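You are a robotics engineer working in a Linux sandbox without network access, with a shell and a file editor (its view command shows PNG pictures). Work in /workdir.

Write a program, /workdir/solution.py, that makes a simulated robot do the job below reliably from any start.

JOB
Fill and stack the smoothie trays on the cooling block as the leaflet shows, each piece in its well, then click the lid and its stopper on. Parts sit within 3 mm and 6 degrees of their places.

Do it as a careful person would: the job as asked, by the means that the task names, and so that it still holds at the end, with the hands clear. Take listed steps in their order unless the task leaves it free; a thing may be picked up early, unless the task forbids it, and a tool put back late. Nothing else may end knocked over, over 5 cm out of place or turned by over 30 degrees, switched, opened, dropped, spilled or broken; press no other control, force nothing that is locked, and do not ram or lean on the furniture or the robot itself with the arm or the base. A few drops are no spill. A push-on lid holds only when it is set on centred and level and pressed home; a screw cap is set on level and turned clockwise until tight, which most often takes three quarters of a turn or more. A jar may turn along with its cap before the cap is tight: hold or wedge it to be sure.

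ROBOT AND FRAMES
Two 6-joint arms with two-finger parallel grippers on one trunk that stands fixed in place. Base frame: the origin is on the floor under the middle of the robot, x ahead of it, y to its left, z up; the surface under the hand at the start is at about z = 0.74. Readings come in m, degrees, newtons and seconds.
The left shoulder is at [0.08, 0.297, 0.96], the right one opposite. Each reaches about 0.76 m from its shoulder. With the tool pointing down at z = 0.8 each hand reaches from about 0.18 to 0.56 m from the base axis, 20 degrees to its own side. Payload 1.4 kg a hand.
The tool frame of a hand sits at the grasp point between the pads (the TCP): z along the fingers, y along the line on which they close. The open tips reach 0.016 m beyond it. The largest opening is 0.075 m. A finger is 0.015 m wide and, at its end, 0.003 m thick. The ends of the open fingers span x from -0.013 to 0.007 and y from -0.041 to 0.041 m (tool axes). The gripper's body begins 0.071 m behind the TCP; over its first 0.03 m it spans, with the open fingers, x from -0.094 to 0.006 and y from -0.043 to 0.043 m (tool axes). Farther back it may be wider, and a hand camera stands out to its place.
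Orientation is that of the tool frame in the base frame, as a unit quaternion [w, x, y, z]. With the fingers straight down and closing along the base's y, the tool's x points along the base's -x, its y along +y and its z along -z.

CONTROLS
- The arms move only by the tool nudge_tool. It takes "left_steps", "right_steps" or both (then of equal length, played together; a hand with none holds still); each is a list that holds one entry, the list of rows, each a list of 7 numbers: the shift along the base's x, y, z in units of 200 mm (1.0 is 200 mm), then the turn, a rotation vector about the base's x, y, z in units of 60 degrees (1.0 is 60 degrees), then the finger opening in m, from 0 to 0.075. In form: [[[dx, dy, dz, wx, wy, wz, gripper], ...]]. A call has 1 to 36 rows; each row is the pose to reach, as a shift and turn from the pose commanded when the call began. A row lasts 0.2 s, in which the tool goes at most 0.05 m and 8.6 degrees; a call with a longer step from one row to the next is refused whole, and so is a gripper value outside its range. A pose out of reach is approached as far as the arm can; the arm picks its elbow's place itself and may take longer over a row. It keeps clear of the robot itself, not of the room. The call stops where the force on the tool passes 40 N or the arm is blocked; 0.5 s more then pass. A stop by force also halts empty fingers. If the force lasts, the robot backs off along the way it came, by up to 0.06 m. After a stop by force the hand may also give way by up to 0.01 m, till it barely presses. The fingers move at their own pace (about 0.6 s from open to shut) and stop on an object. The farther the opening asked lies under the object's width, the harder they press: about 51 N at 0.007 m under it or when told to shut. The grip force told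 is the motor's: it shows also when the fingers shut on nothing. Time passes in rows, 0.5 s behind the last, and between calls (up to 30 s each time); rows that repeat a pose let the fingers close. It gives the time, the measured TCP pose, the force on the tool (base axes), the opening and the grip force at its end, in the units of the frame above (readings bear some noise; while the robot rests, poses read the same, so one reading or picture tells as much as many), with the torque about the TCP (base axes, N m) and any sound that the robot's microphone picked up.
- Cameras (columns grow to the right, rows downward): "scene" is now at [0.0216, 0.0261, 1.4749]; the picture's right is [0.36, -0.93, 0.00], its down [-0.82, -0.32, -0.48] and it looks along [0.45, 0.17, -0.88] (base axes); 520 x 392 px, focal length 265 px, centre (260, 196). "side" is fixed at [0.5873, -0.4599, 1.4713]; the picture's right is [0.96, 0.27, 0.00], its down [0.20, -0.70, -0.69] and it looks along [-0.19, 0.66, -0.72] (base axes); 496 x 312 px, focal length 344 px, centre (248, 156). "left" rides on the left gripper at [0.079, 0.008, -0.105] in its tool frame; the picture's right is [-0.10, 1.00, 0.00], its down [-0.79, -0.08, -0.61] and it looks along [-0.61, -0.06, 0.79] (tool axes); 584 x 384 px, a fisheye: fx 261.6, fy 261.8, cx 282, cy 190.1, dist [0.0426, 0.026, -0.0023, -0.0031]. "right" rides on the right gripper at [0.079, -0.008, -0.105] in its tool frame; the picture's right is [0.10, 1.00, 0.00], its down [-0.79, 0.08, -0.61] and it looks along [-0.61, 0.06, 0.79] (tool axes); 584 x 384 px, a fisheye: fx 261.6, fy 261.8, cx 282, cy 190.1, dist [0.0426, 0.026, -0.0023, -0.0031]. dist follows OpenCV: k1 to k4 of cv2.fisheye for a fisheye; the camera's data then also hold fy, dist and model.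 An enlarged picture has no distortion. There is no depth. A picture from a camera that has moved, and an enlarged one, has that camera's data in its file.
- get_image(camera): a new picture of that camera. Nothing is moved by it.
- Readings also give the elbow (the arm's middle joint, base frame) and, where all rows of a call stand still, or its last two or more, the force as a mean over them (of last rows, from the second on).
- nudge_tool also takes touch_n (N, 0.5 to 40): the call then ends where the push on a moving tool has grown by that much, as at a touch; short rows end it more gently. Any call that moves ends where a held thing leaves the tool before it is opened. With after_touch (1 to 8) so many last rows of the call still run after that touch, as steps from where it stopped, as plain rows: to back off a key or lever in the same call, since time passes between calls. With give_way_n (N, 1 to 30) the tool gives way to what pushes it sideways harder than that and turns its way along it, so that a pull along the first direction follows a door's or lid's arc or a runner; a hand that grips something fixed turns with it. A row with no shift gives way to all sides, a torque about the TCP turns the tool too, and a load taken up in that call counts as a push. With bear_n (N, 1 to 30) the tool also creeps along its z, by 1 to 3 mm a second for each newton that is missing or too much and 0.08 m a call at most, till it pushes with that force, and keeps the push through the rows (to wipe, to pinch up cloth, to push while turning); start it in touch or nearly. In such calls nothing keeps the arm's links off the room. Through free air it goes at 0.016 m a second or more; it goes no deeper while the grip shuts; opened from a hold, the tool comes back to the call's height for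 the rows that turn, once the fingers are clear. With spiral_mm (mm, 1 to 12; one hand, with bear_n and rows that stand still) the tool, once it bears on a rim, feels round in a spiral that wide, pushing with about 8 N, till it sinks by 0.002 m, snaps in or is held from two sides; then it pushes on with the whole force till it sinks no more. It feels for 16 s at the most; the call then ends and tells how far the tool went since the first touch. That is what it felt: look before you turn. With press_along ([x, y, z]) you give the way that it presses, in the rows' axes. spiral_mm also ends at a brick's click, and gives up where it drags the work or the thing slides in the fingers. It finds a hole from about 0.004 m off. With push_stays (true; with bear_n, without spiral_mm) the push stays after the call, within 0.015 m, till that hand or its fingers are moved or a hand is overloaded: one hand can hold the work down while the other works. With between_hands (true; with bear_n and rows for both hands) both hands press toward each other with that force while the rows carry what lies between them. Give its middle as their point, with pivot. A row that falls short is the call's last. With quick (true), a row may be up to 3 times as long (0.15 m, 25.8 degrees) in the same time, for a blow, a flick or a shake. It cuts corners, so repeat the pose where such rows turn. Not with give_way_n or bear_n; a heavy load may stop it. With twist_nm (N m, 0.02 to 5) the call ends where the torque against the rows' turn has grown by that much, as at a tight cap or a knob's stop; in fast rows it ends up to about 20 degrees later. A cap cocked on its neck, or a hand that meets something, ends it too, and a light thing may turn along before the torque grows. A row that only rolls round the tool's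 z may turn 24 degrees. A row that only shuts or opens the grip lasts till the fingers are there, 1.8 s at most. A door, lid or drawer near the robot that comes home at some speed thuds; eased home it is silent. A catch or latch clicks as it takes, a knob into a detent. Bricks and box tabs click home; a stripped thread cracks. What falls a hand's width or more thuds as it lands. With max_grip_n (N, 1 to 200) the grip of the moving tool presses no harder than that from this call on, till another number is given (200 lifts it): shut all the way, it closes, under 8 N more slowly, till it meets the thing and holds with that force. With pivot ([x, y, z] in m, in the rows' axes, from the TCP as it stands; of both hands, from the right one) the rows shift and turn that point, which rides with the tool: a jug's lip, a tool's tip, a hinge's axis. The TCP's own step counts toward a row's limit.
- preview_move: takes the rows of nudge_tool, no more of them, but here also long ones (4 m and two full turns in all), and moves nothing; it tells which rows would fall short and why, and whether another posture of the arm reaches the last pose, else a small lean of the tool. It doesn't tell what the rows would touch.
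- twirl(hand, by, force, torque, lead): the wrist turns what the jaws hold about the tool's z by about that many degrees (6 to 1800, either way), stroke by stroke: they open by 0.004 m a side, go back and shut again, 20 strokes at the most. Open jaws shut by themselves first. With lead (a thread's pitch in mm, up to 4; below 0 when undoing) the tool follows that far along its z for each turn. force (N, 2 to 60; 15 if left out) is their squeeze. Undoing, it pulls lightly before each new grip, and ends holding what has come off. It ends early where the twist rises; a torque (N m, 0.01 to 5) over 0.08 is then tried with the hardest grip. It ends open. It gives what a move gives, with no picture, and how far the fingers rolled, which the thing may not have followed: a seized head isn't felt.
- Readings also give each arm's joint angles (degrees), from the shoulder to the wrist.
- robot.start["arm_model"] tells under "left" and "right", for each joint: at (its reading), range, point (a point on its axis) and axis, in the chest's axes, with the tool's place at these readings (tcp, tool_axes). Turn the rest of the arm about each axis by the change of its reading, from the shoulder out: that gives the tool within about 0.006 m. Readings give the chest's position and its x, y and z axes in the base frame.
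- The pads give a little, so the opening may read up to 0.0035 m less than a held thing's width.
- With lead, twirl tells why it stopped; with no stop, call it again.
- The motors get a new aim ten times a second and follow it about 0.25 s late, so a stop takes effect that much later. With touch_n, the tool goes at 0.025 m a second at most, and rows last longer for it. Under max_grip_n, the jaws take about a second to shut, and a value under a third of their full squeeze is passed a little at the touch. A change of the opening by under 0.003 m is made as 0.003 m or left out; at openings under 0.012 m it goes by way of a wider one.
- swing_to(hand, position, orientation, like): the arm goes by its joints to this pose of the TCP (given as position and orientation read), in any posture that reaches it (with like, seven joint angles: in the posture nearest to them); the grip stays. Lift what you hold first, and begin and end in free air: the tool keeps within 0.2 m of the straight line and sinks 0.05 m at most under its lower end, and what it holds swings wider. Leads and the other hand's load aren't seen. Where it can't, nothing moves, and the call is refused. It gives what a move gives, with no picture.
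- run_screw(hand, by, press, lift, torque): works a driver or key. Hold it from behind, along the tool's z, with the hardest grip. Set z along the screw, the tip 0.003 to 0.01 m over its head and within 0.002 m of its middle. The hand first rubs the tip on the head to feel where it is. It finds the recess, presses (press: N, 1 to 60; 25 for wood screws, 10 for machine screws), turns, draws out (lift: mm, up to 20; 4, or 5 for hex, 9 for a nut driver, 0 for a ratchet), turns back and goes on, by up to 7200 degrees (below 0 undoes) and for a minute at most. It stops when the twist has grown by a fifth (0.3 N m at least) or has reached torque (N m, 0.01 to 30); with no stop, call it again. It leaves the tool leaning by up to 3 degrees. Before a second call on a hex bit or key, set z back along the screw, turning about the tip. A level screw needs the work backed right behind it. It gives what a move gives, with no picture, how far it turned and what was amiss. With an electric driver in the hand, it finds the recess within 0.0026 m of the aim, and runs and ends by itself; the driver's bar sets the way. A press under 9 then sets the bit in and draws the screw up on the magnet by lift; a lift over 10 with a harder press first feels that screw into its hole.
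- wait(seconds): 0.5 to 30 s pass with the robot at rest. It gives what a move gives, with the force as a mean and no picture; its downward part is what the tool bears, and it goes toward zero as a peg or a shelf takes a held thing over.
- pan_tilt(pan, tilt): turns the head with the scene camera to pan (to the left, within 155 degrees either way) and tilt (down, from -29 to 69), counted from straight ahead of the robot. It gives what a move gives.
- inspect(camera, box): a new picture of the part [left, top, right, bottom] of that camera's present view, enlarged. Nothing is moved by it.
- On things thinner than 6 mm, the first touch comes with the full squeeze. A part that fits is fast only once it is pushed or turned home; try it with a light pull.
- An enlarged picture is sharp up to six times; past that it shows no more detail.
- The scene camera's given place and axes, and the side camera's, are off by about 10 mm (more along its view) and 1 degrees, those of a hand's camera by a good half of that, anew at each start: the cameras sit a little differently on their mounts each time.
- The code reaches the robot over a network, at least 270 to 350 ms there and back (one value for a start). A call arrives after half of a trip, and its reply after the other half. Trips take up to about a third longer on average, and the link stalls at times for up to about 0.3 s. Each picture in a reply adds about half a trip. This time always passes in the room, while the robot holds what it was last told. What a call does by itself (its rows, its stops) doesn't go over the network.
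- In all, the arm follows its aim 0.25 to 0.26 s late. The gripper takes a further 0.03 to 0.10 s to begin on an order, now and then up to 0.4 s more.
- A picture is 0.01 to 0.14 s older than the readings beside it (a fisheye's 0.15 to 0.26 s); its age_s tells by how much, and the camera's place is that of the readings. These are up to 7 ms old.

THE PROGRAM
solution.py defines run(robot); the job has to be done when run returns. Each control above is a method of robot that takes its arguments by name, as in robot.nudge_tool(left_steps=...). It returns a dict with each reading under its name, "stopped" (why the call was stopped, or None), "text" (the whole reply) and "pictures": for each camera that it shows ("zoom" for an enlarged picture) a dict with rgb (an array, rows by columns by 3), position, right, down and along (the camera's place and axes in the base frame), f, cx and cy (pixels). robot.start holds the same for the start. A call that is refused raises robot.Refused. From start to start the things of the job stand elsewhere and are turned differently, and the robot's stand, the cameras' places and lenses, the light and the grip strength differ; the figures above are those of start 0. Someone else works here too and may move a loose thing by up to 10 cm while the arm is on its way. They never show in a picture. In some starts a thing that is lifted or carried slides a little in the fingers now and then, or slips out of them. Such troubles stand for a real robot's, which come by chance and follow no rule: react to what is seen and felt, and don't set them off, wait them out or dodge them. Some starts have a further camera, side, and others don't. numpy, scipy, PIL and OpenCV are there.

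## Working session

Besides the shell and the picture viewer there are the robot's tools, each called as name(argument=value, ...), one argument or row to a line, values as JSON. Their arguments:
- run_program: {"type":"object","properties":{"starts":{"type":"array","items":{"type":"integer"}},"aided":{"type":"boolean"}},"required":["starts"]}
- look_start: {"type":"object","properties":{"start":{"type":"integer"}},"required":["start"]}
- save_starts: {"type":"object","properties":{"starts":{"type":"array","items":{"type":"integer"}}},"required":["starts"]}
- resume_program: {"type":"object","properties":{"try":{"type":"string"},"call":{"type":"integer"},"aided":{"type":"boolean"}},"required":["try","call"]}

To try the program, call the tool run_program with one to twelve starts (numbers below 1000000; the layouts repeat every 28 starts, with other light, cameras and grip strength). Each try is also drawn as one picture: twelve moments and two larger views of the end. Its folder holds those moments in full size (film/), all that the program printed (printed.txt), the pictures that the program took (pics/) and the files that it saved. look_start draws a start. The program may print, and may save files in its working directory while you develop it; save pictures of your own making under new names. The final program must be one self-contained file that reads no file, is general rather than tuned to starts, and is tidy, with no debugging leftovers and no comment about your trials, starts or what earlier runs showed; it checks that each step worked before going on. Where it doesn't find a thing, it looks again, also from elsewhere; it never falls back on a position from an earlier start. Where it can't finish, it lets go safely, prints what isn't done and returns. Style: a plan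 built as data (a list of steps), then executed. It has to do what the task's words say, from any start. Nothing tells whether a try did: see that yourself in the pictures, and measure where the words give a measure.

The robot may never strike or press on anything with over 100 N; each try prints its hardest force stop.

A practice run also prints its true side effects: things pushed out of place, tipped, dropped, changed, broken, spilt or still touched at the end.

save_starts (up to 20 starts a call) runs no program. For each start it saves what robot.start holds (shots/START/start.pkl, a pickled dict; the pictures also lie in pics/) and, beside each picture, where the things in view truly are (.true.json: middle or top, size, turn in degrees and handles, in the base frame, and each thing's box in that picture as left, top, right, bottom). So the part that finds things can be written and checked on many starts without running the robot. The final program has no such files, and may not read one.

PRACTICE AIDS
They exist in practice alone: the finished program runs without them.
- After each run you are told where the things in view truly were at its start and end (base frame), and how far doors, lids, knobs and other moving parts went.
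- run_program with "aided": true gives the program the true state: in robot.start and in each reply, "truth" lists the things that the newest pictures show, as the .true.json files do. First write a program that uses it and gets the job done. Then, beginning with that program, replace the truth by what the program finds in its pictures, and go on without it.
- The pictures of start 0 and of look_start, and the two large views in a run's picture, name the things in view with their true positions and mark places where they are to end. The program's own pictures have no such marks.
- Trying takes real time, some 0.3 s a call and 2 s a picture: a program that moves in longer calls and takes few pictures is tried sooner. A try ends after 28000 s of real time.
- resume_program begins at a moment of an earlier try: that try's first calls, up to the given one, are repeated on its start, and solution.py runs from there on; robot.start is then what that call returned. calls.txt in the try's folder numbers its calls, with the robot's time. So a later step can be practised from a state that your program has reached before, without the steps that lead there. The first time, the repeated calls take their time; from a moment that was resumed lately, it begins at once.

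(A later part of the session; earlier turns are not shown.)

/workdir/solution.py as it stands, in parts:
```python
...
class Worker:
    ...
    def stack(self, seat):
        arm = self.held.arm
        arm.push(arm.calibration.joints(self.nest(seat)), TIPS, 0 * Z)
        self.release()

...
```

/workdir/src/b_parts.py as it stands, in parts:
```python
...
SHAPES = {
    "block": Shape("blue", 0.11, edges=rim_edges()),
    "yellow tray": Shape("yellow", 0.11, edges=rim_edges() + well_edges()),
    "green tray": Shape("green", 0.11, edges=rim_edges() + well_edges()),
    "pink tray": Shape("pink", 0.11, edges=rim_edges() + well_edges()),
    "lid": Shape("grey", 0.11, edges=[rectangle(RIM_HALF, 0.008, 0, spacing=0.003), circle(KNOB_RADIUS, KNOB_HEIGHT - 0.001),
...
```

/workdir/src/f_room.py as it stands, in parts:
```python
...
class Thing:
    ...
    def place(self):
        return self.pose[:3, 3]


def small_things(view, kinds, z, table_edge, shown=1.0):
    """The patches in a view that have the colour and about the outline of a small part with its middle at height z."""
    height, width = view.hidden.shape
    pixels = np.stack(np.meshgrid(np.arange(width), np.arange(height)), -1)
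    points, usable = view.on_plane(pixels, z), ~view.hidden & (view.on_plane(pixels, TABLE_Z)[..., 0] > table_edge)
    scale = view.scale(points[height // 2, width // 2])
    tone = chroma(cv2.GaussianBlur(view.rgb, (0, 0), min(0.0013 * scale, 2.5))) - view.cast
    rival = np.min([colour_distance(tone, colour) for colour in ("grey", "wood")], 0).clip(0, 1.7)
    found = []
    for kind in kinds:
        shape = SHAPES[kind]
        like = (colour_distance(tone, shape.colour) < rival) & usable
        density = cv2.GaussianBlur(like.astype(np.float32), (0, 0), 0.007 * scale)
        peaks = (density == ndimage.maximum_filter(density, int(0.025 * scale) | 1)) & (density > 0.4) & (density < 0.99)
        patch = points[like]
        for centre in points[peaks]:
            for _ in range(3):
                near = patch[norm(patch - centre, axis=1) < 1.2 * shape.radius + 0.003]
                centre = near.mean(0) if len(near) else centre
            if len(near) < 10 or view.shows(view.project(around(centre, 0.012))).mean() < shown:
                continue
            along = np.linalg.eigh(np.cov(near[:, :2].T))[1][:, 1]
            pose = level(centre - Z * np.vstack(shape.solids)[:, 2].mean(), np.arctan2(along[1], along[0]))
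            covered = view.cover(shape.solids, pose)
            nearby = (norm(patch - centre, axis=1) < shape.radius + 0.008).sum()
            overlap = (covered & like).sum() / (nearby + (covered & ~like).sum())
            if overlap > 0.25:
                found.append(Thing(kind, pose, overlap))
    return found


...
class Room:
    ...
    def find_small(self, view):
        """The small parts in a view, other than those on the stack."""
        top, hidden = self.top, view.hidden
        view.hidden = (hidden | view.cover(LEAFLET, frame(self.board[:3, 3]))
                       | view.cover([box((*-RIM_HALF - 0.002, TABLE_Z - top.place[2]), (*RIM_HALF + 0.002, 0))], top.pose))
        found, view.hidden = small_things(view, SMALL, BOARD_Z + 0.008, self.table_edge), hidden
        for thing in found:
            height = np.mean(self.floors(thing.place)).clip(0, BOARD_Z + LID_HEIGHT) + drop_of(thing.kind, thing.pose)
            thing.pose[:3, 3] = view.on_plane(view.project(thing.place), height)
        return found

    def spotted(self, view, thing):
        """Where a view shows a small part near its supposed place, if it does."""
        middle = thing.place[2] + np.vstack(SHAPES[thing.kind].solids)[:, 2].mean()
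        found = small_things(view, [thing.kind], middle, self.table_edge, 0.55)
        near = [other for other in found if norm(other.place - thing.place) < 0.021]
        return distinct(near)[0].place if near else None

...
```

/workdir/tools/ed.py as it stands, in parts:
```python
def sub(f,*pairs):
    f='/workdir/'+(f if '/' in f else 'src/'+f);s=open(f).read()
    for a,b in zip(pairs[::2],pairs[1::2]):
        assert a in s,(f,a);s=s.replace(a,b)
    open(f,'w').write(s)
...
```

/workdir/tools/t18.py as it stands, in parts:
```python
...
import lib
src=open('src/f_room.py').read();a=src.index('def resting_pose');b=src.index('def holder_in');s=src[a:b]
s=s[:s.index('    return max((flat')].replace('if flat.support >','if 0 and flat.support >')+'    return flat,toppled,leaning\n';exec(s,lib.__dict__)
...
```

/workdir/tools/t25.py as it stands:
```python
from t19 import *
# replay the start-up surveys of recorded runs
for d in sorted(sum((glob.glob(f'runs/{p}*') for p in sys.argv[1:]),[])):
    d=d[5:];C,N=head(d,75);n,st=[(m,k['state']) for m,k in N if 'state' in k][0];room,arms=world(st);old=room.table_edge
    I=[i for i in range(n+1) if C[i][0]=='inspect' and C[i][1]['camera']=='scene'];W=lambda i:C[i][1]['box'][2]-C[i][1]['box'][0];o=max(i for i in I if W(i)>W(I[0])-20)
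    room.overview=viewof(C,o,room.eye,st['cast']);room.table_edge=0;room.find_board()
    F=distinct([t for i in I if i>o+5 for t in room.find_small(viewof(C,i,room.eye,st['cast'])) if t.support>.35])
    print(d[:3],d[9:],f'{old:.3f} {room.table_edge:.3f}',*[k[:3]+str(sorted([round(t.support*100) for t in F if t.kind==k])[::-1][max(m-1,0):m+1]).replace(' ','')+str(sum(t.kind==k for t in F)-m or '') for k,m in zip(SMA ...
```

View /workdir/v/a.png

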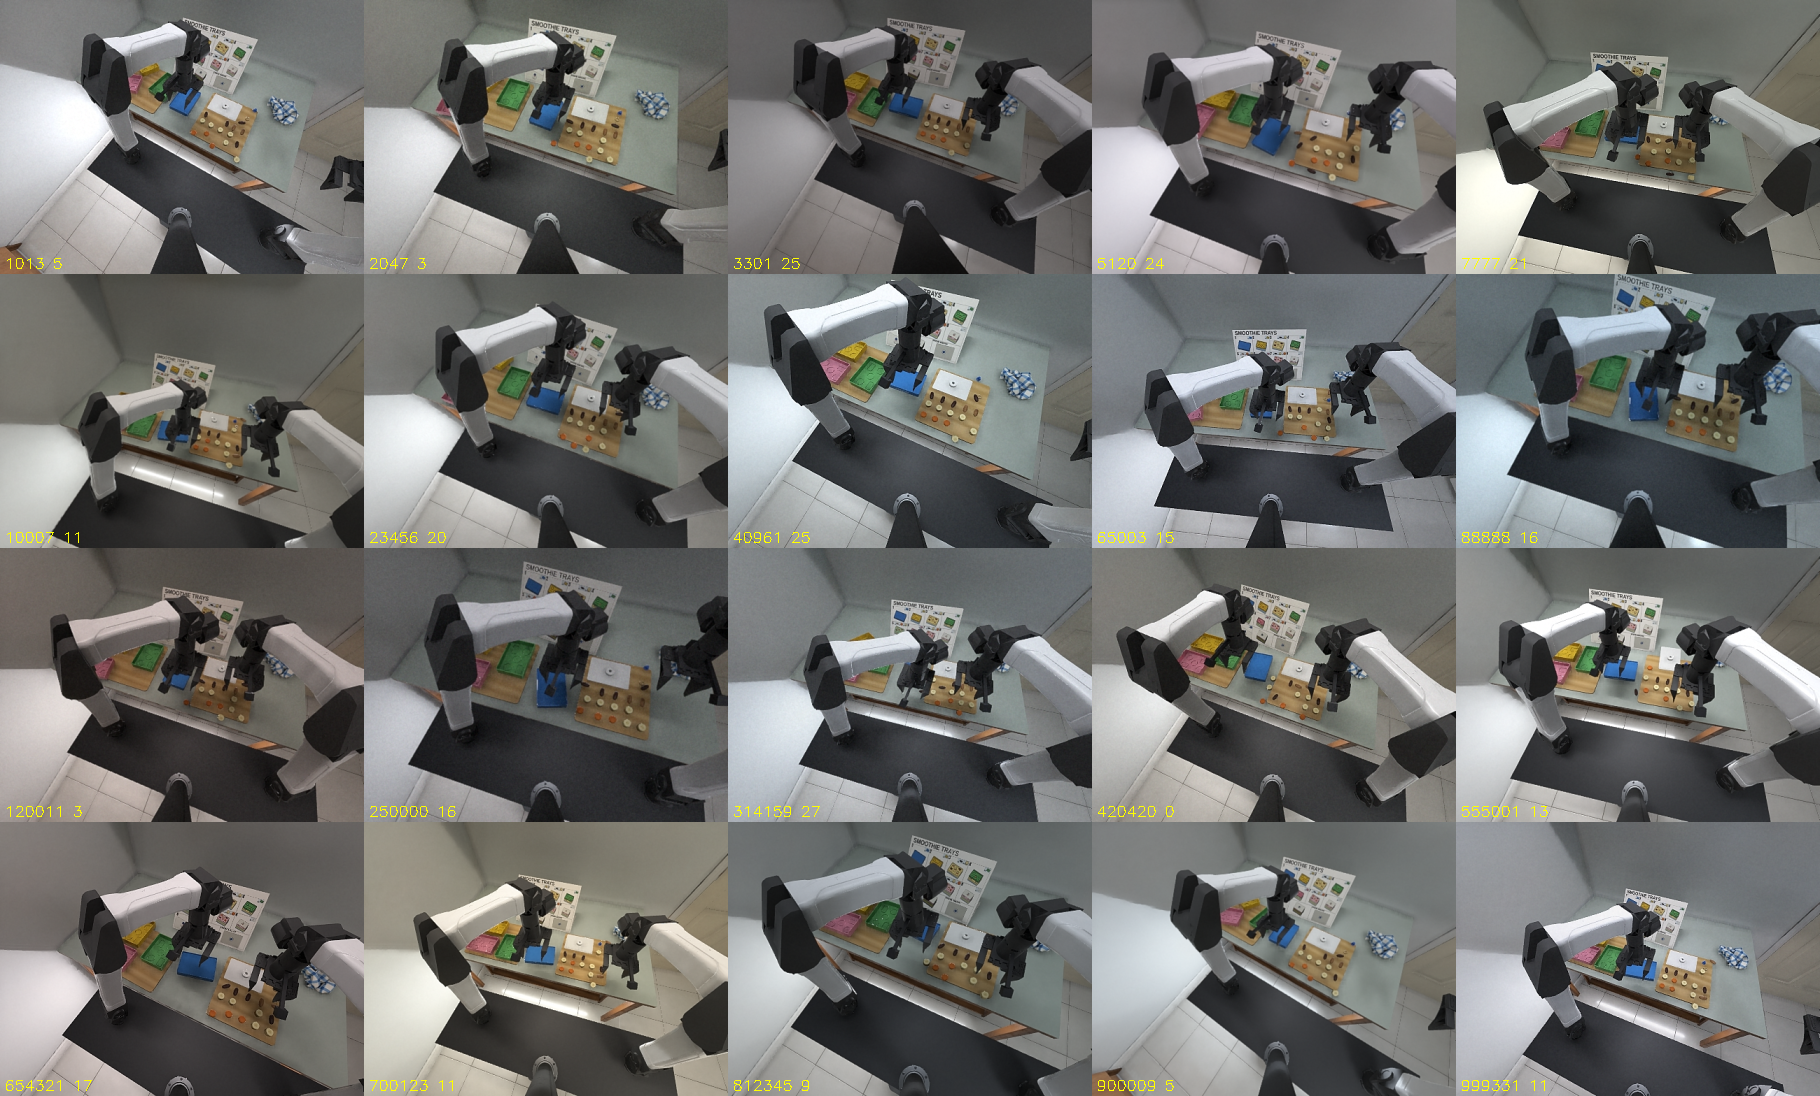

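```bash
cd /workdir; tools/r <<'E'
from ed import *
sub('f_room.py','''        """The small parts in a view, other than those on the stack."""''','''        """The small parts in a view, other than those on the stack; many blue patches together are rather a cloth's pattern."""''',
'''        for thing in found:
            height = np.mean(''','''        blue = [thing.place.copy() for thing in found if thing.kind == "stopper"]
        for thing in found:
            thing.support *= 0.7 if sum(norm(thing.place - place) < 0.05 for place in blue) > 2 else 1
            height = np.mean(''')
E
tools/r tools/lint.py; tools/r tools/t25.py 039 043; tools/r tools/build.py tools/rec.py tools/dev.py; wc -l solution.py
```

```text
undefined top self
unused {'SIDE'}
039 148 0.182 0.177 ban[71] apr[73] dat[72] nut[95] sto[85,43]3
039 149 0.311 0.306 ban[61] apr[87] dat[72] nut[93,47]1 sto[85,48]3
039 151 0.326 0.336 ban[67] apr[88] dat[75] nut[80] sto[87,44]4
039 153 0.290 0.294 ban[74] apr[86] dat[70] nut[87] sto[88,43]3
039 155 0.218 0.237 ban[74] apr[79] dat[66] nut[86] sto[90,44]3
039 158 0.239 0.246 ban[74] apr[82] dat[66] nut[81] sto[87,49]4
039 161 0.251 0.240 ban[70] apr[76] dat[61] nut[96] sto[90,48]6
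039 162 0.200 0.198 ban[68] apr[82] dat[71] nut[93] sto[79,48]3
039 163 0.251 0.249 ban[72] apr[84] dat[67] nut[93] sto[82,50]6
039 164 0.236 0.246 ban[76] apr[80] dat[66] nut[77] sto[93,44]2
039 165 0.239 0.246 ban[69] apr[86] dat[72] nut[96] sto[96,45]3
039 167 0.281 0.285 ban[75] apr[82] dat[69] nut[87] sto[85,49]5
043 158 0.239 0.243 ban[75] apr[83] dat[66] nut[82] sto[87,48]5
043 162 0.200 0.198 ban[68] apr[85] dat[72] nut[93] sto[79,47]4
043 165 0.239 0.246 ban[68] apr[85] dat[72] nut[96] sto[94,45]3
043 6 0.191 0.201 ban[89] apr[79] dat[69] nut[75] sto[85,46]3
043 9 0.269 0.282 ban[65] apr[87] dat[70] nut[95] sto[83,48]3
2026 solution.py
```

```bash
cd /workdir; tools/r <<'E'
from ed import *
sub('f_room.py','''        """The small parts in a view, other than those on the stack; many blue patches together are rather a cloth's pattern."""''','''        """The small parts in a view, other than those on the stack."""''',
'''        blue = [thing.place.copy() for thing in found if thing.kind == "stopper"]
        for thing in found:
            thing.support *= 0.7 if sum(norm(thing.place - place) < 0.05 for place in blue) > 2 else 1
''','''        for thing in found:
''',
'def small_things(view, kinds, z, table_edge, shown=1.0):','def small_things(view, kinds, z, table_edge, expected=False):',
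'''    """The patches in a view that have the colour and about the outline of a small part with its middle at height z."""
''','''    """The patches in a view that have the colour and about the outline of a small part with its middle at height z.

    A part that is expected there may be half hidden. Else the stopper has to stand alone, unlike a patch in a cloth's pattern.
    """
''',
'.mean() < shown:','.mean() < (0.55 if expected else 1):',
'''        shape = SHAPES[kind]
        like =''','''        shape, clearing = SHAPES[kind], 0.022 if kind == "stopper" and not expected else 0.008
        like =''',
'< shape.radius + 0.008).sum()','< shape.radius + clearing).sum()',
'self.table_edge, 0.55)','self.table_edge, expected=True)')
E
tools/r tools/lint.py; tools/r tools/t25.py 039 043 | cut -d' ' -f1,2,8-; tools/r tools/build.py tools/rec.py tools/dev.py
```

```text
undefined top self
unused {'SIDE'}
039 148 nut[95] sto[85]
039 149 nut[93,47]1 sto[85]
039 151 nut[80] sto[87]
039 153 nut[87] sto[88]
039 155 nut[86] sto[90]
039 158 nut[81] sto[87]
039 161 nut[96] sto[90]
039 162 nut[93] sto[79]
039 163 nut[93] sto[82]
039 164 nut[77] sto[93]
039 165 nut[96] sto[96]
039 167 nut[87] sto[85]
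043 158 nut[82] sto[87]
043 162 nut[93] sto[79]
043 165 nut[96] sto[94]
043 6 nut[75] sto[85]
043 9 nut[95] sto[83]
```

run_program(
  starts=[293],
  aided=true,
)

```text
start 293: the program ran to its end; ended at 2032 s after 1107 calls; force stops 0; side effects: none; picture: runs/045_start293/film.png
truly, at the start (base frame, m): cooling block middle [0.515, 0.194, 0.755], turned -88.0 degrees; yellow freezer tray middle [0.575, 0.57, 0.768], turned -90.0 degrees; banana round middle [0.432, -0.137, 0.76], turned 10.0 degrees; banana round middle [0.429, -0.079, 0.76], turned 13.0 degrees; banana round middle [0.432, -0.022, 0.76], turned 11.0 degrees; large date middle [0.484, -0.08, 0.758], turned -8.0 degrees; large date middle [0.485, -0.023, 0.758], turned 0.0 degrees; green freezer tray middle [0.54, 0.382, 0.768], turned 0.0 degrees; banana round middle [0.482, 0.043, 0.76], turned 69.0 degrees; dried apricot middle [0.377, -0.081, 0.758], turned -10.0 degrees; banana round middle [0.371, -0.21, 0.76], turned 165.0 degrees; brazil nut middle [0.529, -0.182, 0.758], turned -139.0 degrees; brazil nut middle [0.486, -0.138, 0.758], turned 1.0 degrees; pink freezer tray middle [0.415, 0.57, 0.768], turned -90.0 degrees; dried apricot middle [0.558, 0.032, 0.758], turned -2.0 degrees; banana round middle [0.337, -0.151, 0.76], turned 29.0 degrees
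truly, at the end (base frame, m): cooling block middle [0.514, 0.194, 0.755], turned -88.0 degrees; yellow freezer tray middle [0.514, 0.194, 0.783], turned -88.0 degrees; banana round middle [0.538, 0.248, 0.782], turned 48.0 degrees; banana round middle [0.488, 0.141, 0.782], turned -39.0 degrees; banana round middle [0.514, 0.195, 0.782], turned 33.0 degrees; large date middle [0.482, 0.242, 0.842], turned -88.0 degrees; large date middle [0.482, 0.242, 0.78], turned -87.0 degrees; green freezer tray middle [0.513, 0.194, 0.814], turned -88.0 degrees; banana round middle [0.513, 0.193, 0.844], turned -77.0 degrees; dried apricot middle [0.486, 0.142, 0.842], turned 37.0 degrees; banana round middle [0.488, 0.142, 0.813], turned 145.0 degrees; brazil nut middle [0.484, 0.242, 0.811], turned -88.0 degrees; brazil nut middle [0.543, 0.145, 0.811], turned 90.0 degrees; pink freezer tray middle [0.512, 0.193, 0.845], turned -88.0 degrees; dried apricot middle [0.538, 0.246, 0.842], turned 24.0 degrees; banana round middle [0.538, 0.247, 0.813], turned 120.0 degrees
cpu 80 prints 5 All steps are done.
```

```bash
cd /workdir; tools/r tools/grade.py 045; df -h . | tail -1; nproc
```

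```text
045_start293 calls 1108 t 2028 snaps 2 thuds [] | true 12 off 1.0/2.1 yaw 2 tilt 0 | +0+0+0 -1+0-0 -1-1+0 | seen 1.9mm 5.9deg
    179 banana yellow (middle): (left hand): held thing left tool
    239 banana yellow (round 1): (left hand): held thing left tool ,305
    364 banana yellow (round 2): (left hand): held thing left tool
    1107 All steps are done.
/dev/vda        252G   12G   70G  14% /
2
```

run_program(
  starts=[295,298,301,302,303,305,307,308,309,310,311,313],
  aided=true,
)

```text
start 295: the program ran to its end; ended at 2540 s after 1283 calls; force stops 0; side effects: pack green banana broken; picture: runs/046_start295/film.png
truly, at the start (base frame, m): cooling block middle [0.456, 0.102, 0.755], turned -178.0 degrees; yellow freezer tray middle [0.525, 0.47, 0.768], turned -90.0 degrees; banana round middle [0.328, -0.277, 0.76], turned 12.0 degrees; banana round middle [0.348, -0.224, 0.76], turned -8.0 degrees; banana round middle [0.382, -0.122, 0.76], turned 11.0 degrees; large date middle [0.434, -0.18, 0.758], turned -8.0 degrees; large date middle [0.435, -0.123, 0.758], turned 0.0 degrees; green freezer tray middle [0.49, 0.282, 0.768], turned 0.0 degrees; banana round middle [0.382, -0.068, 0.76], turned 11.0 degrees; dried apricot middle [0.271, -0.202, 0.751], turned -16.0 degrees; banana round middle [0.272, -0.267, 0.755], turned -126.0 degrees; brazil nut middle [0.435, -0.29, 0.758], turned -1.0 degrees; brazil nut middle [0.58, -0.313, 0.758], turned 166.0 degrees; pink freezer tray middle [0.356, 0.532, 0.768], turned -72.0 degrees; dried apricot middle [0.324, -0.149, 0.758], turned 96.0 degrees; banana round middle [0.441, -0.238, 0.76], turned 116.0 degrees
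truly, at the end (base frame, m): cooling block middle [0.46, 0.089, 0.755], turned 176.0 degrees; yellow freezer tray middle [0.459, 0.089, 0.783], turned 176.0 degrees; banana round middle [0.508, 0.06, 0.813], turned 120.0 degrees; banana round middle [0.509, 0.061, 0.782], turned 20.0 degrees; banana round middle [0.408, 0.121, 0.782], turned -35.0 degrees; large date middle [0.406, 0.063, 0.842], turned -5.0 degrees; large date middle [0.409, 0.066, 0.78], turned -5.0 degrees; green freezer tray middle [0.459, 0.089, 0.814], turned -4.0 degrees; banana round middle [0.46, 0.092, 0.782], turned 33.0 degrees; dried apricot middle [0.508, 0.057, 0.842], turned -46.0 degrees; banana round middle [0.457, 0.088, 0.844], turned 88.0 degrees; brazil nut middle [0.51, 0.115, 0.811], turned -5.0 degrees; brazil nut middle [0.407, 0.064, 0.811], turned 177.0 degrees; pink freezer tray middle [0.458, 0.088, 0.845], turned 176.0 degrees; dried apricot middle [0.407, 0.12, 0.842], turned 42.0 degrees; banana round middle [0.408, 0.121, 0.813], turned -166.0 degrees
cpu 80 prints 4 Not done: stopper on the lid

start 298: the program ran to its end; ended at 1734 s after 880 calls; force stops 0; side effects: none; picture: runs/046_start298/film.png
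truly, at the start (base frame, m): cooling block middle [0.396, 0.142, 0.755], turned -162.0 degrees; yellow freezer tray middle [0.621, 0.515, 0.766], turned 77.0 degrees; banana round middle [0.447, -0.215, 0.76], turned 49.0 degrees; banana round middle [0.379, -0.129, 0.76], turned 13.0 degrees; banana round middle [0.382, -0.072, 0.76], turned 11.0 degrees; large date middle [0.44, -0.14, 0.758], turned 67.0 degrees; large date middle [0.435, -0.073, 0.758], turned 0.0 degrees; green freezer tray middle [0.49, 0.332, 0.768], turned 0.0 degrees; banana round middle [0.382, -0.018, 0.76], turned 11.0 degrees; dried apricot middle [0.327, -0.131, 0.758], turned -10.0 degrees; banana round middle [0.326, -0.24, 0.76], turned -16.0 degrees; brazil nut middle [0.606, -0.271, 0.758], turned 15.0 degrees; brazil nut middle [0.508, -0.24, 0.758], turned -102.0 degrees; pink freezer tray middle [0.365, 0.52, 0.768], turned -90.0 degrees; dried apricot middle [0.275, -0.06, 0.753], turned 73.0 degrees; banana round middle [0.275, -0.177, 0.755], turned -6.0 degrees
truly, at the end (base frame, m): cooling block middle [0.396, 0.143, 0.755], turned -162.0 degrees; yellow freezer tray middle [0.395, 0.143, 0.783], turned 18.0 degrees; banana round middle [0.394, 0.146, 0.844], turned 90.0 degrees; banana round middle [0.453, 0.133, 0.782], turned 3.0 degrees; banana round middle [0.337, 0.153, 0.782], turned 142.0 degrees; large date middle [0.354, 0.102, 0.842], turned 17.0 degrees; large date middle [0.356, 0.101, 0.78], turned 19.0 degrees; green freezer tray middle [0.394, 0.144, 0.814], turned 18.0 degrees; banana round middle [0.395, 0.143, 0.782], turned 45.0 degrees; dried apricot middle [0.335, 0.154, 0.842], turned -19.0 degrees; banana round middle [0.451, 0.134,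 0.813], turned 5.0 degrees; brazil nut middle [0.355, 0.102, 0.811], turned -162.0 degrees; brazil nut middle [0.432, 0.186, 0.811], turned 17.0 degrees; pink freezer tray middle [0.393, 0.144, 0.845], turned -163.0 degrees; dried apricot middle [0.45, 0.135, 0.842], turned -153.0 degrees; banana round middle [0.336, 0.154, 0.813], turned 44.0 degrees
cpu 59 prints 1 All steps are done.

start 301: the program ran to its end; ended at 2179 s after 1144 calls; force stops 0; side effects: none; picture: runs/046_start301/film.png
truly, at the start (base frame, m): cooling block middle [0.459, 0.183, 0.755], turned -88.0 degrees; yellow freezer tray middle [0.548, 0.569, 0.768], turned 66.0 degrees; banana round middle [0.348, -0.201, 0.76], turned 130.0 degrees; banana round middle [0.379, -0.079, 0.76], turned 13.0 degrees; banana round middle [0.431, -0.019, 0.76], turned 105.0 degrees; large date middle [0.447, -0.078, 0.758], turned -59.0 degrees; large date middle [0.263, -0.098, 0.749], turned 96.0 degrees; green freezer tray middle [0.488, 0.38, 0.768], turned 1.0 degrees; banana round middle [0.363, -0.005, 0.76], turned 68.0 degrees; dried apricot middle [0.327, -0.081, 0.758], turned -10.0 degrees; banana round middle [0.26, -0.198, 0.755], turned -101.0 degrees; brazil nut middle [0.435, -0.19, 0.758], turned -1.0 degrees; brazil nut middle [0.436, -0.138, 0.758], turned 1.0 degrees; pink freezer tray middle [0.361, 0.566, 0.768], turned -89.0 degrees; dried apricot middle [0.297, 0.015, 0.758], turned 154.0 degrees; banana round middle [0.326, -0.134, 0.76], turned -11.0 degrees
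truly, at the end (base frame, m): cooling block middle [0.459, 0.183, 0.755], turned -88.0 degrees; yellow freezer tray middle [0.458, 0.184, 0.783], turned 92.0 degrees; banana round middle [0.432, 0.131, 0.813], turned 152.0 degrees; banana round middle [0.484, 0.238, 0.782], turned 57.0 degrees; banana round middle [0.459, 0.184, 0.782], turned 133.0 degrees; large date middle [0.489, 0.135, 0.78], turned -88.0 degrees; large date middle [0.488, 0.136, 0.842], turned -88.0 degrees; green freezer tray middle [0.458, 0.184, 0.814], turned -88.0 degrees; banana round middle [0.432, 0.13, 0.782], turned 102.0 degrees; dried apricot middle [0.483, 0.237, 0.842], turned 41.0 degrees; banana round middle [0.458, 0.185, 0.844], turned 140.0 degrees; brazil nut middle [0.488, 0.135, 0.811], turned 92.0 degrees; brazil nut middle [0.427, 0.233, 0.811], turned -89.0 degrees; pink freezer tray middle [0.457, 0.185, 0.845], turned 92.0 degrees; dried apricot middle [0.433, 0.133, 0.842], turned -58.0 degrees; banana round middle [0.483, 0.237, 0.813], turned 48.0 degrees
cpu 83 prints 2 All steps are done.

start 302: the program ran to its end; ended at 1840 s after 947 calls; force stops 0; side effects: none; picture: runs/046_start302/film.png
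truly, at the start (base frame, m): cooling block middle [0.382, 0.123, 0.755], turned -167.0 degrees; yellow freezer tray middle [0.472, 0.518, 0.768], turned -90.0 degrees; banana round middle [0.332, -0.187, 0.76], turned 10.0 degrees; banana round middle [0.329, -0.129, 0.76], turned 13.0 degrees; banana round middle [0.332, -0.072, 0.76], turned 11.0 degrees; large date middle [0.384, -0.13, 0.758], turned -8.0 degrees; large date middle [0.385, -0.073, 0.758], turned 0.0 degrees; green freezer tray middle [0.406, 0.332, 0.768], turned -168.0 degrees; banana round middle [0.332, -0.018, 0.76], turned 11.0 degrees; dried apricot middle [0.277, -0.131, 0.758], turned -10.0 degrees; banana round middle [0.276, -0.24, 0.76], turned -16.0 degrees; brazil nut middle [0.45, -0.236, 0.758], turned 128.0 degrees; brazil nut middle [0.359, -0.252, 0.758], turned 73.0 degrees; pink freezer tray middle [0.312, 0.519, 0.768], turned -90.0 degrees; dried apricot middle [0.222, -0.115, 0.751], turned 44.0 degrees; banana round middle [0.276, -0.184, 0.76], turned -11.0 degrees
truly, at the end (base frame, m): cooling block middle [0.382, 0.123, 0.755], turned -167.0 degrees; yellow freezer tray middle [0.382, 0.122, 0.783], turned -167.0 degrees; banana round middle [0.438, 0.107, 0.813], turned 29.0 degrees; banana round middle [0.439, 0.109, 0.782], turned -22.0 degrees; banana round middle [0.326, 0.137, 0.782], turned -65.0 degrees; large date middle [0.423, 0.159, 0.842], turned 13.0 degrees; large date middle [0.34, 0.083, 0.78], turned 13.0 degrees; green freezer tray middle [0.382, 0.122, 0.814], turned -167.0 degrees; banana round middle [0.382, 0.123, 0.782], turned 37.0 degrees; dried apricot middle [0.323, 0.135, 0.842], turned -86.0 degrees; banana round middle [0.382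, 0.121, 0.844], turned -55.0 degrees; brazil nut middle [0.339, 0.083, 0.811], turned -167.0 degrees; brazil nut middle [0.423, 0.161, 0.811], turned 13.0 degrees; pink freezer tray middle [0.381, 0.121, 0.845], turned -167.0 degrees; dried apricot middle [0.437, 0.106, 0.842], turned 150.0 degrees; banana round middle [0.323, 0.137, 0.813], turned -26.0 degrees
cpu 62 prints 1 All steps are done.

start 303: the program ran to its end; ended at 4036 s after 2257 calls; force stops 0; side effects: pack yellow date broken; picture: runs/046_start303/film.png
truly, at the start (base frame, m): cooling block middle [0.461, 0.185, 0.755], turned -95.0 degrees; yellow freezer tray middle [0.525, 0.57, 0.768], turned -90.0 degrees; banana round middle [0.382, -0.137, 0.76], turned 10.0 degrees; banana round middle [0.335, -0.093, 0.76], turned -1.0 degrees; banana round middle [0.33, -0.02, 0.76], turned -115.0 degrees; large date middle [0.434, -0.08, 0.758], turned -8.0 degrees; large date middle [0.275, -0.09, 0.749], turned -93.0 degrees; green freezer tray middle [0.49, 0.382, 0.768], turned 0.0 degrees; banana round middle [0.348, 0.075, 0.755], turned -143.0 degrees; dried apricot middle [0.444, -0.023, 0.758], turned -102.0 degrees; banana round middle [0.274, -0.188, 0.755], turned 101.0 degrees; brazil nut middle [0.435, -0.19, 0.758], turned -1.0 degrees; brazil nut middle [0.436, -0.138, 0.758], turned 1.0 degrees; pink freezer tray middle [0.337, 0.56, 0.768], turned -74.0 degrees; dried apricot middle [0.271, -0.021, 0.751], turned -116.0 degrees; banana round middle [0.275, 0.059, 0.755], turned 150.0 degrees
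truly, at the end (base frame, m): cooling block middle [0.461, 0.185, 0.755], turned -95.0 degrees; yellow freezer tray middle [0.461, 0.186, 0.783], turned -95.0 degrees; banana round middle [0.427, 0.137, 0.813], turned 39.0 degrees; banana round middle [0.491, 0.237, 0.813], turned 61.0 degrees; banana round middle [0.493, 0.236, 0.782], turned -76.0 degrees; large date middle [0.484, 0.134, 0.78], turned -95.0 degrees; large date middle [0.483, 0.133, 0.84], turned 85.0 degrees; green freezer tray middle [0.46, 0.186, 0.814], turned -95.0 degrees; banana round middle [0.46, 0.185, 0.782], turned -136.0 degrees; dried apricot middle [0.459, 0.187, 0.811], turned -81.0 degrees; banana round middle [0.459, 0.186, 0.844], turned -166.0 degrees; brazil nut middle [0.484, 0.135, 0.811], turned -94.0 degrees; brazil nut middle [0.434, 0.239, 0.811], turned 84.0 degrees; pink freezer tray middle [0.459, 0.186, 0.845], turned -95.0 degrees; dried apricot middle [0.451, 0.134, 0.848], turned 1.0 degrees; banana round middle [0.43, 0.136, 0.782], turned -84.0 degrees
cpu 193 prints 23 Not done: apricot in the pink tray (round 2); lid on the pink tray; st

start 305: the program ran to its end; ended at 1862 s after 943 calls; force stops 0; side effects: none; picture: runs/046_start305/film.png
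truly, at the start (base frame, m): cooling block middle [0.463, 0.236, 0.755], turned -87.0 degrees; yellow freezer tray middle [0.514, 0.621, 0.768], turned -92.0 degrees; banana round middle [0.382, -0.086, 0.76], turned 10.0 degrees; banana round middle [0.379, -0.028, 0.76], turned 13.0 degrees; banana round middle [0.382, 0.029, 0.76], turned 11.0 degrees; large date middle [0.434, -0.03, 0.758], turned -8.0 degrees; large date middle [0.435, 0.027, 0.758], turned 0.0 degrees; green freezer tray middle [0.407, 0.416, 0.768], turned 175.0 degrees; banana round middle [0.382, 0.082, 0.76], turned 11.0 degrees; dried apricot middle [0.327, -0.03, 0.758], turned -10.0 degrees; banana round middle [0.336, -0.152, 0.76], turned 83.0 degrees; brazil nut middle [0.435, -0.14, 0.758], turned -1.0 degrees; brazil nut middle [0.436, -0.088, 0.758], turned 1.0 degrees; pink freezer tray middle [0.354, 0.625, 0.768], turned -92.0 degrees; dried apricot middle [0.324, 0.026, 0.758], turned -18.0 degrees; banana round middle [0.275, -0.088, 0.755], turned 173.0 degrees
truly, at the end (base frame, m): cooling block middle [0.463, 0.236, 0.755], turned -87.0 degrees; yellow freezer tray middle [0.463, 0.236, 0.783], turned -88.0 degrees; banana round middle [0.488, 0.29, 0.813], turned 61.0 degrees; banana round middle [0.488, 0.289, 0.782], turned 18.0 degrees; banana round middle [0.438, 0.184, 0.782], turned 59.0 degrees; large date middle [0.431, 0.286, 0.842], turned 93.0 degrees; large date middle [0.494, 0.187, 0.78], turned -87.0 degrees; green freezer tray middle [0.464, 0.237, 0.814], turned 92.0 degrees; banana round middle [0.463, 0.236, 0.782], turned 14.0 degrees; dried apricot middle [0.49, 0.291, 0.842], turned 41.0 degrees; banana round middle [0.437, 0.183, 0.813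], turned 122.0 degrees; brazil nut middle [0.432, 0.286, 0.811], turned -88.0 degrees; brazil nut middle [0.493, 0.189, 0.811], turned -88.0 degrees; pink freezer tray middle [0.463, 0.237, 0.845], turned -88.0 degrees; dried apricot middle [0.439, 0.184, 0.842], turned 24.0 degrees; banana round middle [0.464, 0.237, 0.844], turned -100.0 degrees
cpu 68 prints 2 All steps are done.

start 307: the program ran to its end; ended at 2673 s after 1402 calls; force stops 0; side effects: pack green banana broken; picture: runs/046_start307/film.png
truly, at the start (base frame, m): cooling block middle [0.52, 0.118, 0.755], turned 5.0 degrees; yellow freezer tray middle [0.66, 0.515, 0.768], turned -36.0 degrees; banana round middle [0.432, -0.187, 0.76], turned 10.0 degrees; banana round middle [0.429, -0.129, 0.76], turned 13.0 degrees; banana round middle [0.485, -0.015, 0.76], turned -148.0 degrees; large date middle [0.491, -0.138, 0.758], turned 164.0 degrees; large date middle [0.449, -0.073, 0.758], turned -83.0 degrees; green freezer tray middle [0.54, 0.332, 0.768], turned 0.0 degrees; banana round middle [0.403, -0.026, 0.76], turned -21.0 degrees; dried apricot middle [0.377, -0.131, 0.758], turned -10.0 degrees; banana round middle [0.376, -0.24, 0.76], turned -16.0 degrees; brazil nut middle [0.485, -0.24, 0.758], turned -1.0 degrees; brazil nut middle [0.486, -0.188, 0.758], turned 1.0 degrees; pink freezer tray middle [0.415, 0.52, 0.768], turned -90.0 degrees; dried apricot middle [0.346, -0.061, 0.758], turned -44.0 degrees; banana round middle [0.376, -0.184, 0.76], turned -11.0 degrees
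truly, at the end (base frame, m): cooling block middle [0.52, 0.118, 0.755], turned 5.0 degrees; yellow freezer tray middle [0.52, 0.117, 0.783], turned 5.0 degrees; banana round middle [0.573, 0.094, 0.813], turned 28.0 degrees; banana round middle [0.465, 0.139, 0.813], turned -15.0 degrees; banana round middle [0.519, 0.116, 0.782], turned -137.0 degrees; large date middle [0.565, 0.148, 0.842], turned -174.0 degrees; large date middle [0.569, 0.15, 0.78], turned 5.0 degrees; green freezer tray middle [0.519, 0.117, 0.814], turned 5.0 degrees; banana round middle [0.573, 0.095, 0.782], turned -24.0 degrees; dried apricot middle [0.519, 0.116, 0.811], turned 11.0 degrees; banana round middle [0.52, 0.117, 0.844], turned -87.0 degrees; brazil nut middle [0.567, 0.151, 0.811], turned 6.0 degrees; brazil nut middle [0.472, 0.083, 0.811], turned 4.0 degrees; pink freezer tray middle [0.519, 0.116, 0.845], turned -175.0 degrees; dried apricot middle [0.575, 0.093, 0.842], turned 142.0 degrees; banana round middle [0.466, 0.139, 0.782], turned -46.0 degrees
cpu 100 prints 6 All steps are done.

start 308: the program ran to its end; ended at 1611 s after 842 calls; force stops 0; side effects: none; picture: runs/046_start308/film.png
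truly, at the start (base frame, m): cooling block middle [0.481, 0.289, 0.755], turned 6.0 degrees; yellow freezer tray middle [0.525, 0.67, 0.768], turned -90.0 degrees; banana round middle [0.382, -0.037, 0.76], turned 10.0 degrees; banana round middle [0.379, 0.021, 0.76], turned 13.0 degrees; banana round middle [0.433, 0.181, 0.75], turned 22.0 degrees; large date middle [0.577, -0.119, 0.758], turned -48.0 degrees; large date middle [0.435, 0.077, 0.758], turned 0.0 degrees; green freezer tray middle [0.49, 0.482, 0.768], turned 0.0 degrees; banana round middle [0.373, 0.18, 0.75], turned 97.0 degrees; dried apricot middle [0.275, -0.037, 0.752], turned -99.0 degrees; banana round middle [0.326, -0.09, 0.76], turned -16.0 degrees; brazil nut middle [0.433, 0.032, 0.758], turned 80.0 degrees; brazil nut middle [0.445, -0.025, 0.758], turned -106.0 degrees; pink freezer tray middle [0.365, 0.67, 0.768], turned -90.0 degrees; dried apricot middle [0.285, 0.185, 0.748], turned -95.0 degrees; banana round middle [0.326, -0.034, 0.76], turned -11.0 degrees
truly, at the end (base frame, m): cooling block middle [0.481, 0.289, 0.755], turned 6.0 degrees; yellow freezer tray middle [0.482, 0.289, 0.783], turned -173.0 degrees; banana round middle [0.427, 0.31, 0.813], turned -59.0 degrees; banana round middle [0.537, 0.268, 0.782], turned 74.0 degrees; banana round middle [0.481, 0.289, 0.782], turned -166.0 degrees; large date middle [0.435, 0.254, 0.842], turned 6.0 degrees; large date middle [0.527, 0.324, 0.78], turned 7.0 degrees; green freezer tray middle [0.482, 0.29, 0.814], turned 7.0 degrees; banana round middle [0.427, 0.31, 0.782], turned 99.0 degrees; dried apricot middle [0.429, 0.311, 0.842], turned -99.0 degrees; banana round middle [0.537, 0.268, 0.813],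 turned 37.0 degrees; brazil nut middle [0.529, 0.325, 0.811], turned -174.0 degrees; brazil nut middle [0.435, 0.256, 0.811], turned 7.0 degrees; pink freezer tray middle [0.482, 0.289, 0.845], turned -174.0 degrees; dried apricot middle [0.481, 0.289, 0.811], turned 11.0 degrees; banana round middle [0.483, 0.29, 0.844], turned 43.0 degrees
cpu 54 prints 3 All steps are done.

start 309: the program ran to its end; ended at 867 s after 544 calls; force stops 0; side effects: none; picture: runs/046_start309/film.png
truly, at the start (base frame, m): cooling block middle [0.485, 0.276, 0.755], turned -94.0 degrees; yellow freezer tray middle [0.58, 0.669, 0.768], turned -119.0 degrees; banana round middle [0.382, -0.037, 0.76], turned 10.0 degrees; banana round middle [0.436, -0.035, 0.76], turned -153.0 degrees; banana round middle [0.343, 0.076, 0.76], turned 33.0 degrees; large date middle [0.434, 0.02, 0.758], turned -8.0 degrees; large date middle [0.435, 0.077, 0.758], turned 0.0 degrees; green freezer tray middle [0.484, 0.479, 0.768], turned 2.0 degrees; banana round middle [0.382, 0.132, 0.76], turned 11.0 degrees; dried apricot middle [0.35, 0.023, 0.758], turned 163.0 degrees; banana round middle [0.326, -0.09, 0.76], turned -16.0 degrees; brazil nut middle [0.435, -0.09, 0.758], turned -1.0 degrees; brazil nut middle [0.618, -0.125, 0.754], turned 131.0 degrees; pink freezer tray middle [0.352, 0.704, 0.768], turned -78.0 degrees; dried apricot middle [0.276, 0.079, 0.753], turned 5.0 degrees; banana round middle [0.326, -0.034, 0.76], turned -11.0 degrees
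truly, at the end (base frame, m): cooling block middle [0.485, 0.276, 0.755], turned -94.0 degrees; yellow freezer tray middle [0.484, 0.275, 0.783], turned -94.0 degrees; banana round middle [0.382, -0.037, 0.76], turned 10.0 degrees; banana round middle [0.516, 0.325, 0.782], turned -111.0 degrees; banana round middle [0.453, 0.225, 0.782], turned 115.0 degrees; large date middle [0.51, 0.223, 0.78], turned -94.0 degrees; large date middle [0.458, 0.327, 0.78], turned 86.0 degrees; green freezer tray middle [0.484, 0.276, 0.814], turned -94.0 degrees; banana round middle [0.484, 0.275, 0.782], turned 29.0 degrees; dried apricot middle [0.35, 0.023, 0.758], turned 163.0 degrees; banana round middle [0.326, -0.09, 0.76], turned -16.0 degrees; brazil nut middle [0.508, 0.225, 0.811], turned -95.0 degrees; brazil nut middle [0.618, -0.125, 0.754], turned 132.0 degrees; pink freezer tray middle [0.352, 0.704, 0.768], turned -78.0 degrees; dried apricot middle [0.276, 0.079, 0.753], turned 5.0 degrees; banana round middle [0.326, -0.034, 0.76], turned -11.0 degrees
cpu 52 prints 15 Not done: nut in the green tray (long 2); apricot in the green tray (m

start 310: the program ran to its end; ended at 2485 s after 1237 calls; force stops 0; side effects: pack yellow banana broken; picture: runs/046_start310/film.png
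truly, at the start (base frame, m): cooling block middle [0.48, 0.179, 0.755], turned -89.0 degrees; yellow freezer tray middle [0.575, 0.57, 0.768], turned -90.0 degrees; banana round middle [0.432, -0.136, 0.76], turned 10.0 degrees; banana round middle [0.429, -0.078, 0.76], turned 13.0 degrees; banana round middle [0.432, -0.021, 0.76], turned 11.0 degrees; large date middle [0.325, -0.136, 0.748], turned -89.0 degrees; large date middle [0.483, -0.126, 0.758], turned 104.0 degrees; green freezer tray middle [0.393, 0.363, 0.768], turned -8.0 degrees; banana round middle [0.324, 0.071, 0.75], turned -22.0 degrees; dried apricot middle [0.377, -0.08, 0.758], turned -10.0 degrees; banana round middle [0.343, -0.207, 0.76], turned 114.0 degrees; brazil nut middle [0.485, -0.189, 0.758], turned -1.0 degrees; brazil nut middle [0.603, -0.209, 0.758], turned 152.0 degrees; pink freezer tray middle [0.415, 0.57, 0.768], turned -90.0 degrees; dried apricot middle [0.323, -0.003, 0.752], turned 67.0 degrees; banana round middle [0.426, 0.043, 0.76], turned 2.0 degrees
truly, at the end (base frame, m): cooling block middle [0.48, 0.179, 0.755], turned -89.0 degrees; yellow freezer tray middle [0.479, 0.179, 0.783], turned -89.0 degrees; banana round middle [0.477, 0.182, 0.844], turned 20.0 degrees; banana round middle [0.45, 0.128, 0.813], turned 34.0 degrees; banana round middle [0.505, 0.231, 0.782], turned 60.0 degrees; large date middle [0.505, 0.131, 0.842], turned -91.0 degrees; large date middle [0.507, 0.128, 0.78], turned 92.0 degrees; green freezer tray middle [0.478, 0.18, 0.814], turned -90.0 degrees; banana round middle [0.452, 0.127, 0.782], turned 59.0 degrees; dried apricot middle [0.506, 0.233, 0.842], turned 18.0 degrees; banana round middle [0.505, 0.232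, 0.813], turned -141.0 degrees; brazil nut middle [0.449, 0.23, 0.811], turned 90.0 degrees; brazil nut middle [0.507, 0.13, 0.811], turned 90.0 degrees; pink freezer tray middle [0.477, 0.18, 0.845], turned -90.0 degrees; dried apricot middle [0.451, 0.127, 0.842], turned -137.0 degrees; banana round middle [0.479, 0.18, 0.782], turned 47.0 degrees
cpu 82 prints 5 All steps are done.

start 311: the program ran to its end; ended at 1719 s after 898 calls; force stops 0; side effects: none; picture: runs/046_start311/film.png
truly, at the start (base frame, m): cooling block middle [0.449, 0.176, 0.755], turned 176.0 degrees; yellow freezer tray middle [0.564, 0.562, 0.768], turned 164.0 degrees; banana round middle [0.382, -0.137, 0.76], turned 10.0 degrees; banana round middle [0.272, -0.096, 0.755], turned 158.0 degrees; banana round middle [0.382, -0.022, 0.76], turned 11.0 degrees; large date middle [0.434, -0.08, 0.758], turned -8.0 degrees; large date middle [0.435, -0.023, 0.758], turned 0.0 degrees; green freezer tray middle [0.49, 0.382, 0.768], turned 0.0 degrees; banana round middle [0.382, 0.032, 0.76], turned 11.0 degrees; dried apricot middle [0.327, -0.081, 0.758], turned -10.0 degrees; banana round middle [0.297, -0.184, 0.76], turned -11.0 degrees; brazil nut middle [0.435, -0.19, 0.758], turned -1.0 degrees; brazil nut middle [0.436, -0.138, 0.758], turned 1.0 degrees; pink freezer tray middle [0.325, 0.633, 0.768], turned -81.0 degrees; dried apricot middle [0.324, -0.024, 0.758], turned -18.0 degrees; banana round middle [0.326, -0.134, 0.76], turned -11.0 degrees
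truly, at the end (base frame, m): cooling block middle [0.448, 0.176, 0.755], turned 176.0 degrees; yellow freezer tray middle [0.448, 0.177, 0.783], turned 176.0 degrees; banana round middle [0.498, 0.148, 0.813], turned -11.0 degrees; banana round middle [0.398, 0.207, 0.782], turned -168.0 degrees; banana round middle [0.498, 0.147, 0.782], turned -9.0 degrees; large date middle [0.5, 0.203, 0.842], turned -4.0 degrees; large date middle [0.499, 0.202, 0.78], turned -4.0 degrees; green freezer tray middle [0.449, 0.178, 0.814], turned -4.0 degrees; banana round middle [0.448, 0.177, 0.782], turned 71.0 degrees; dried apricot middle [0.497, 0.148, 0.842], turned -135.0 degrees; banana round middle [0.448, 0.179, 0.844], turned 54.0 degrees; brazil nut middle [0.5, 0.205, 0.811], turned -4.0 degrees; brazil nut middle [0.398, 0.152, 0.811], turned -4.0 degrees; pink freezer tray middle [0.448, 0.178, 0.845], turned 176.0 degrees; dried apricot middle [0.399, 0.209, 0.842], turned -21.0 degrees; banana round middle [0.398, 0.209, 0.813], turned 74.0 degrees
cpu 58 prints 1 All steps are done.

start 313: the program ran to its end; ended at 1878 s after 980 calls; force stops 0; side effects: none; picture: runs/046_start313/film.png
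truly, at the start (base frame, m): cooling block middle [0.511, 0.287, 0.755], turned -179.0 degrees; yellow freezer tray middle [0.636, 0.669, 0.768], turned -121.0 degrees; banana round middle [0.432, -0.037, 0.76], turned 10.0 degrees; banana round middle [0.429, 0.021, 0.76], turned 13.0 degrees; banana round middle [0.432, 0.078, 0.76], turned 11.0 degrees; large date middle [0.489, 0.004, 0.758], turned -170.0 degrees; large date middle [0.537, -0.066, 0.758], turned 115.0 degrees; green freezer tray middle [0.531, 0.441, 0.768], turned -8.0 degrees; banana round middle [0.432, 0.132, 0.76], turned 11.0 degrees; dried apricot middle [0.327, 0.02, 0.753], turned 120.0 degrees; banana round middle [0.323, -0.118, 0.755], turned 36.0 degrees; brazil nut middle [0.485, -0.09, 0.758], turned -1.0 degrees; brazil nut middle [0.486, -0.038, 0.758], turned 1.0 degrees; pink freezer tray middle [0.432, 0.673, 0.768], turned 109.0 degrees; dried apricot middle [0.374, 0.076, 0.758], turned -18.0 degrees; banana round middle [0.376, -0.034, 0.76], turned -11.0 degrees
truly, at the end (base frame, m): cooling block middle [0.509, 0.288, 0.755], turned -179.0 degrees; yellow freezer tray middle [0.509, 0.288, 0.783], turned -179.0 degrees; banana round middle [0.456, 0.315, 0.813], turned -5.0 degrees; banana round middle [0.456, 0.314, 0.782], turned 95.0 degrees; banana round middle [0.51, 0.288, 0.782], turned 63.0 degrees; large date middle [0.558, 0.319, 0.842], turned -179.0 degrees; large date middle [0.46, 0.259, 0.842], turned -179.0 degrees; green freezer tray middle [0.509, 0.288, 0.814], turned 1.0 degrees; banana round middle [0.464, 0.204, 0.75], turned 10.0 degrees; dried apricot middle [0.327, 0.02, 0.753], turned 120.0 degrees; banana round middle [0.561, 0.262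, 0.813], turned 180.0 degrees; brazil nut middle [0.558, 0.317, 0.811], turned 1.0 degrees; brazil nut middle [0.457, 0.26, 0.811], turned 0.0 degrees; pink freezer tray middle [0.51, 0.288, 0.845], turned 1.0 degrees; dried apricot middle [0.509, 0.289, 0.811], turned -72.0 degrees; banana round middle [0.561, 0.262, 0.782], turned -14.0 degrees
cpu 81 prints 21 Not done: banana in the pink tray (middle); apricot in the pink tray (
```

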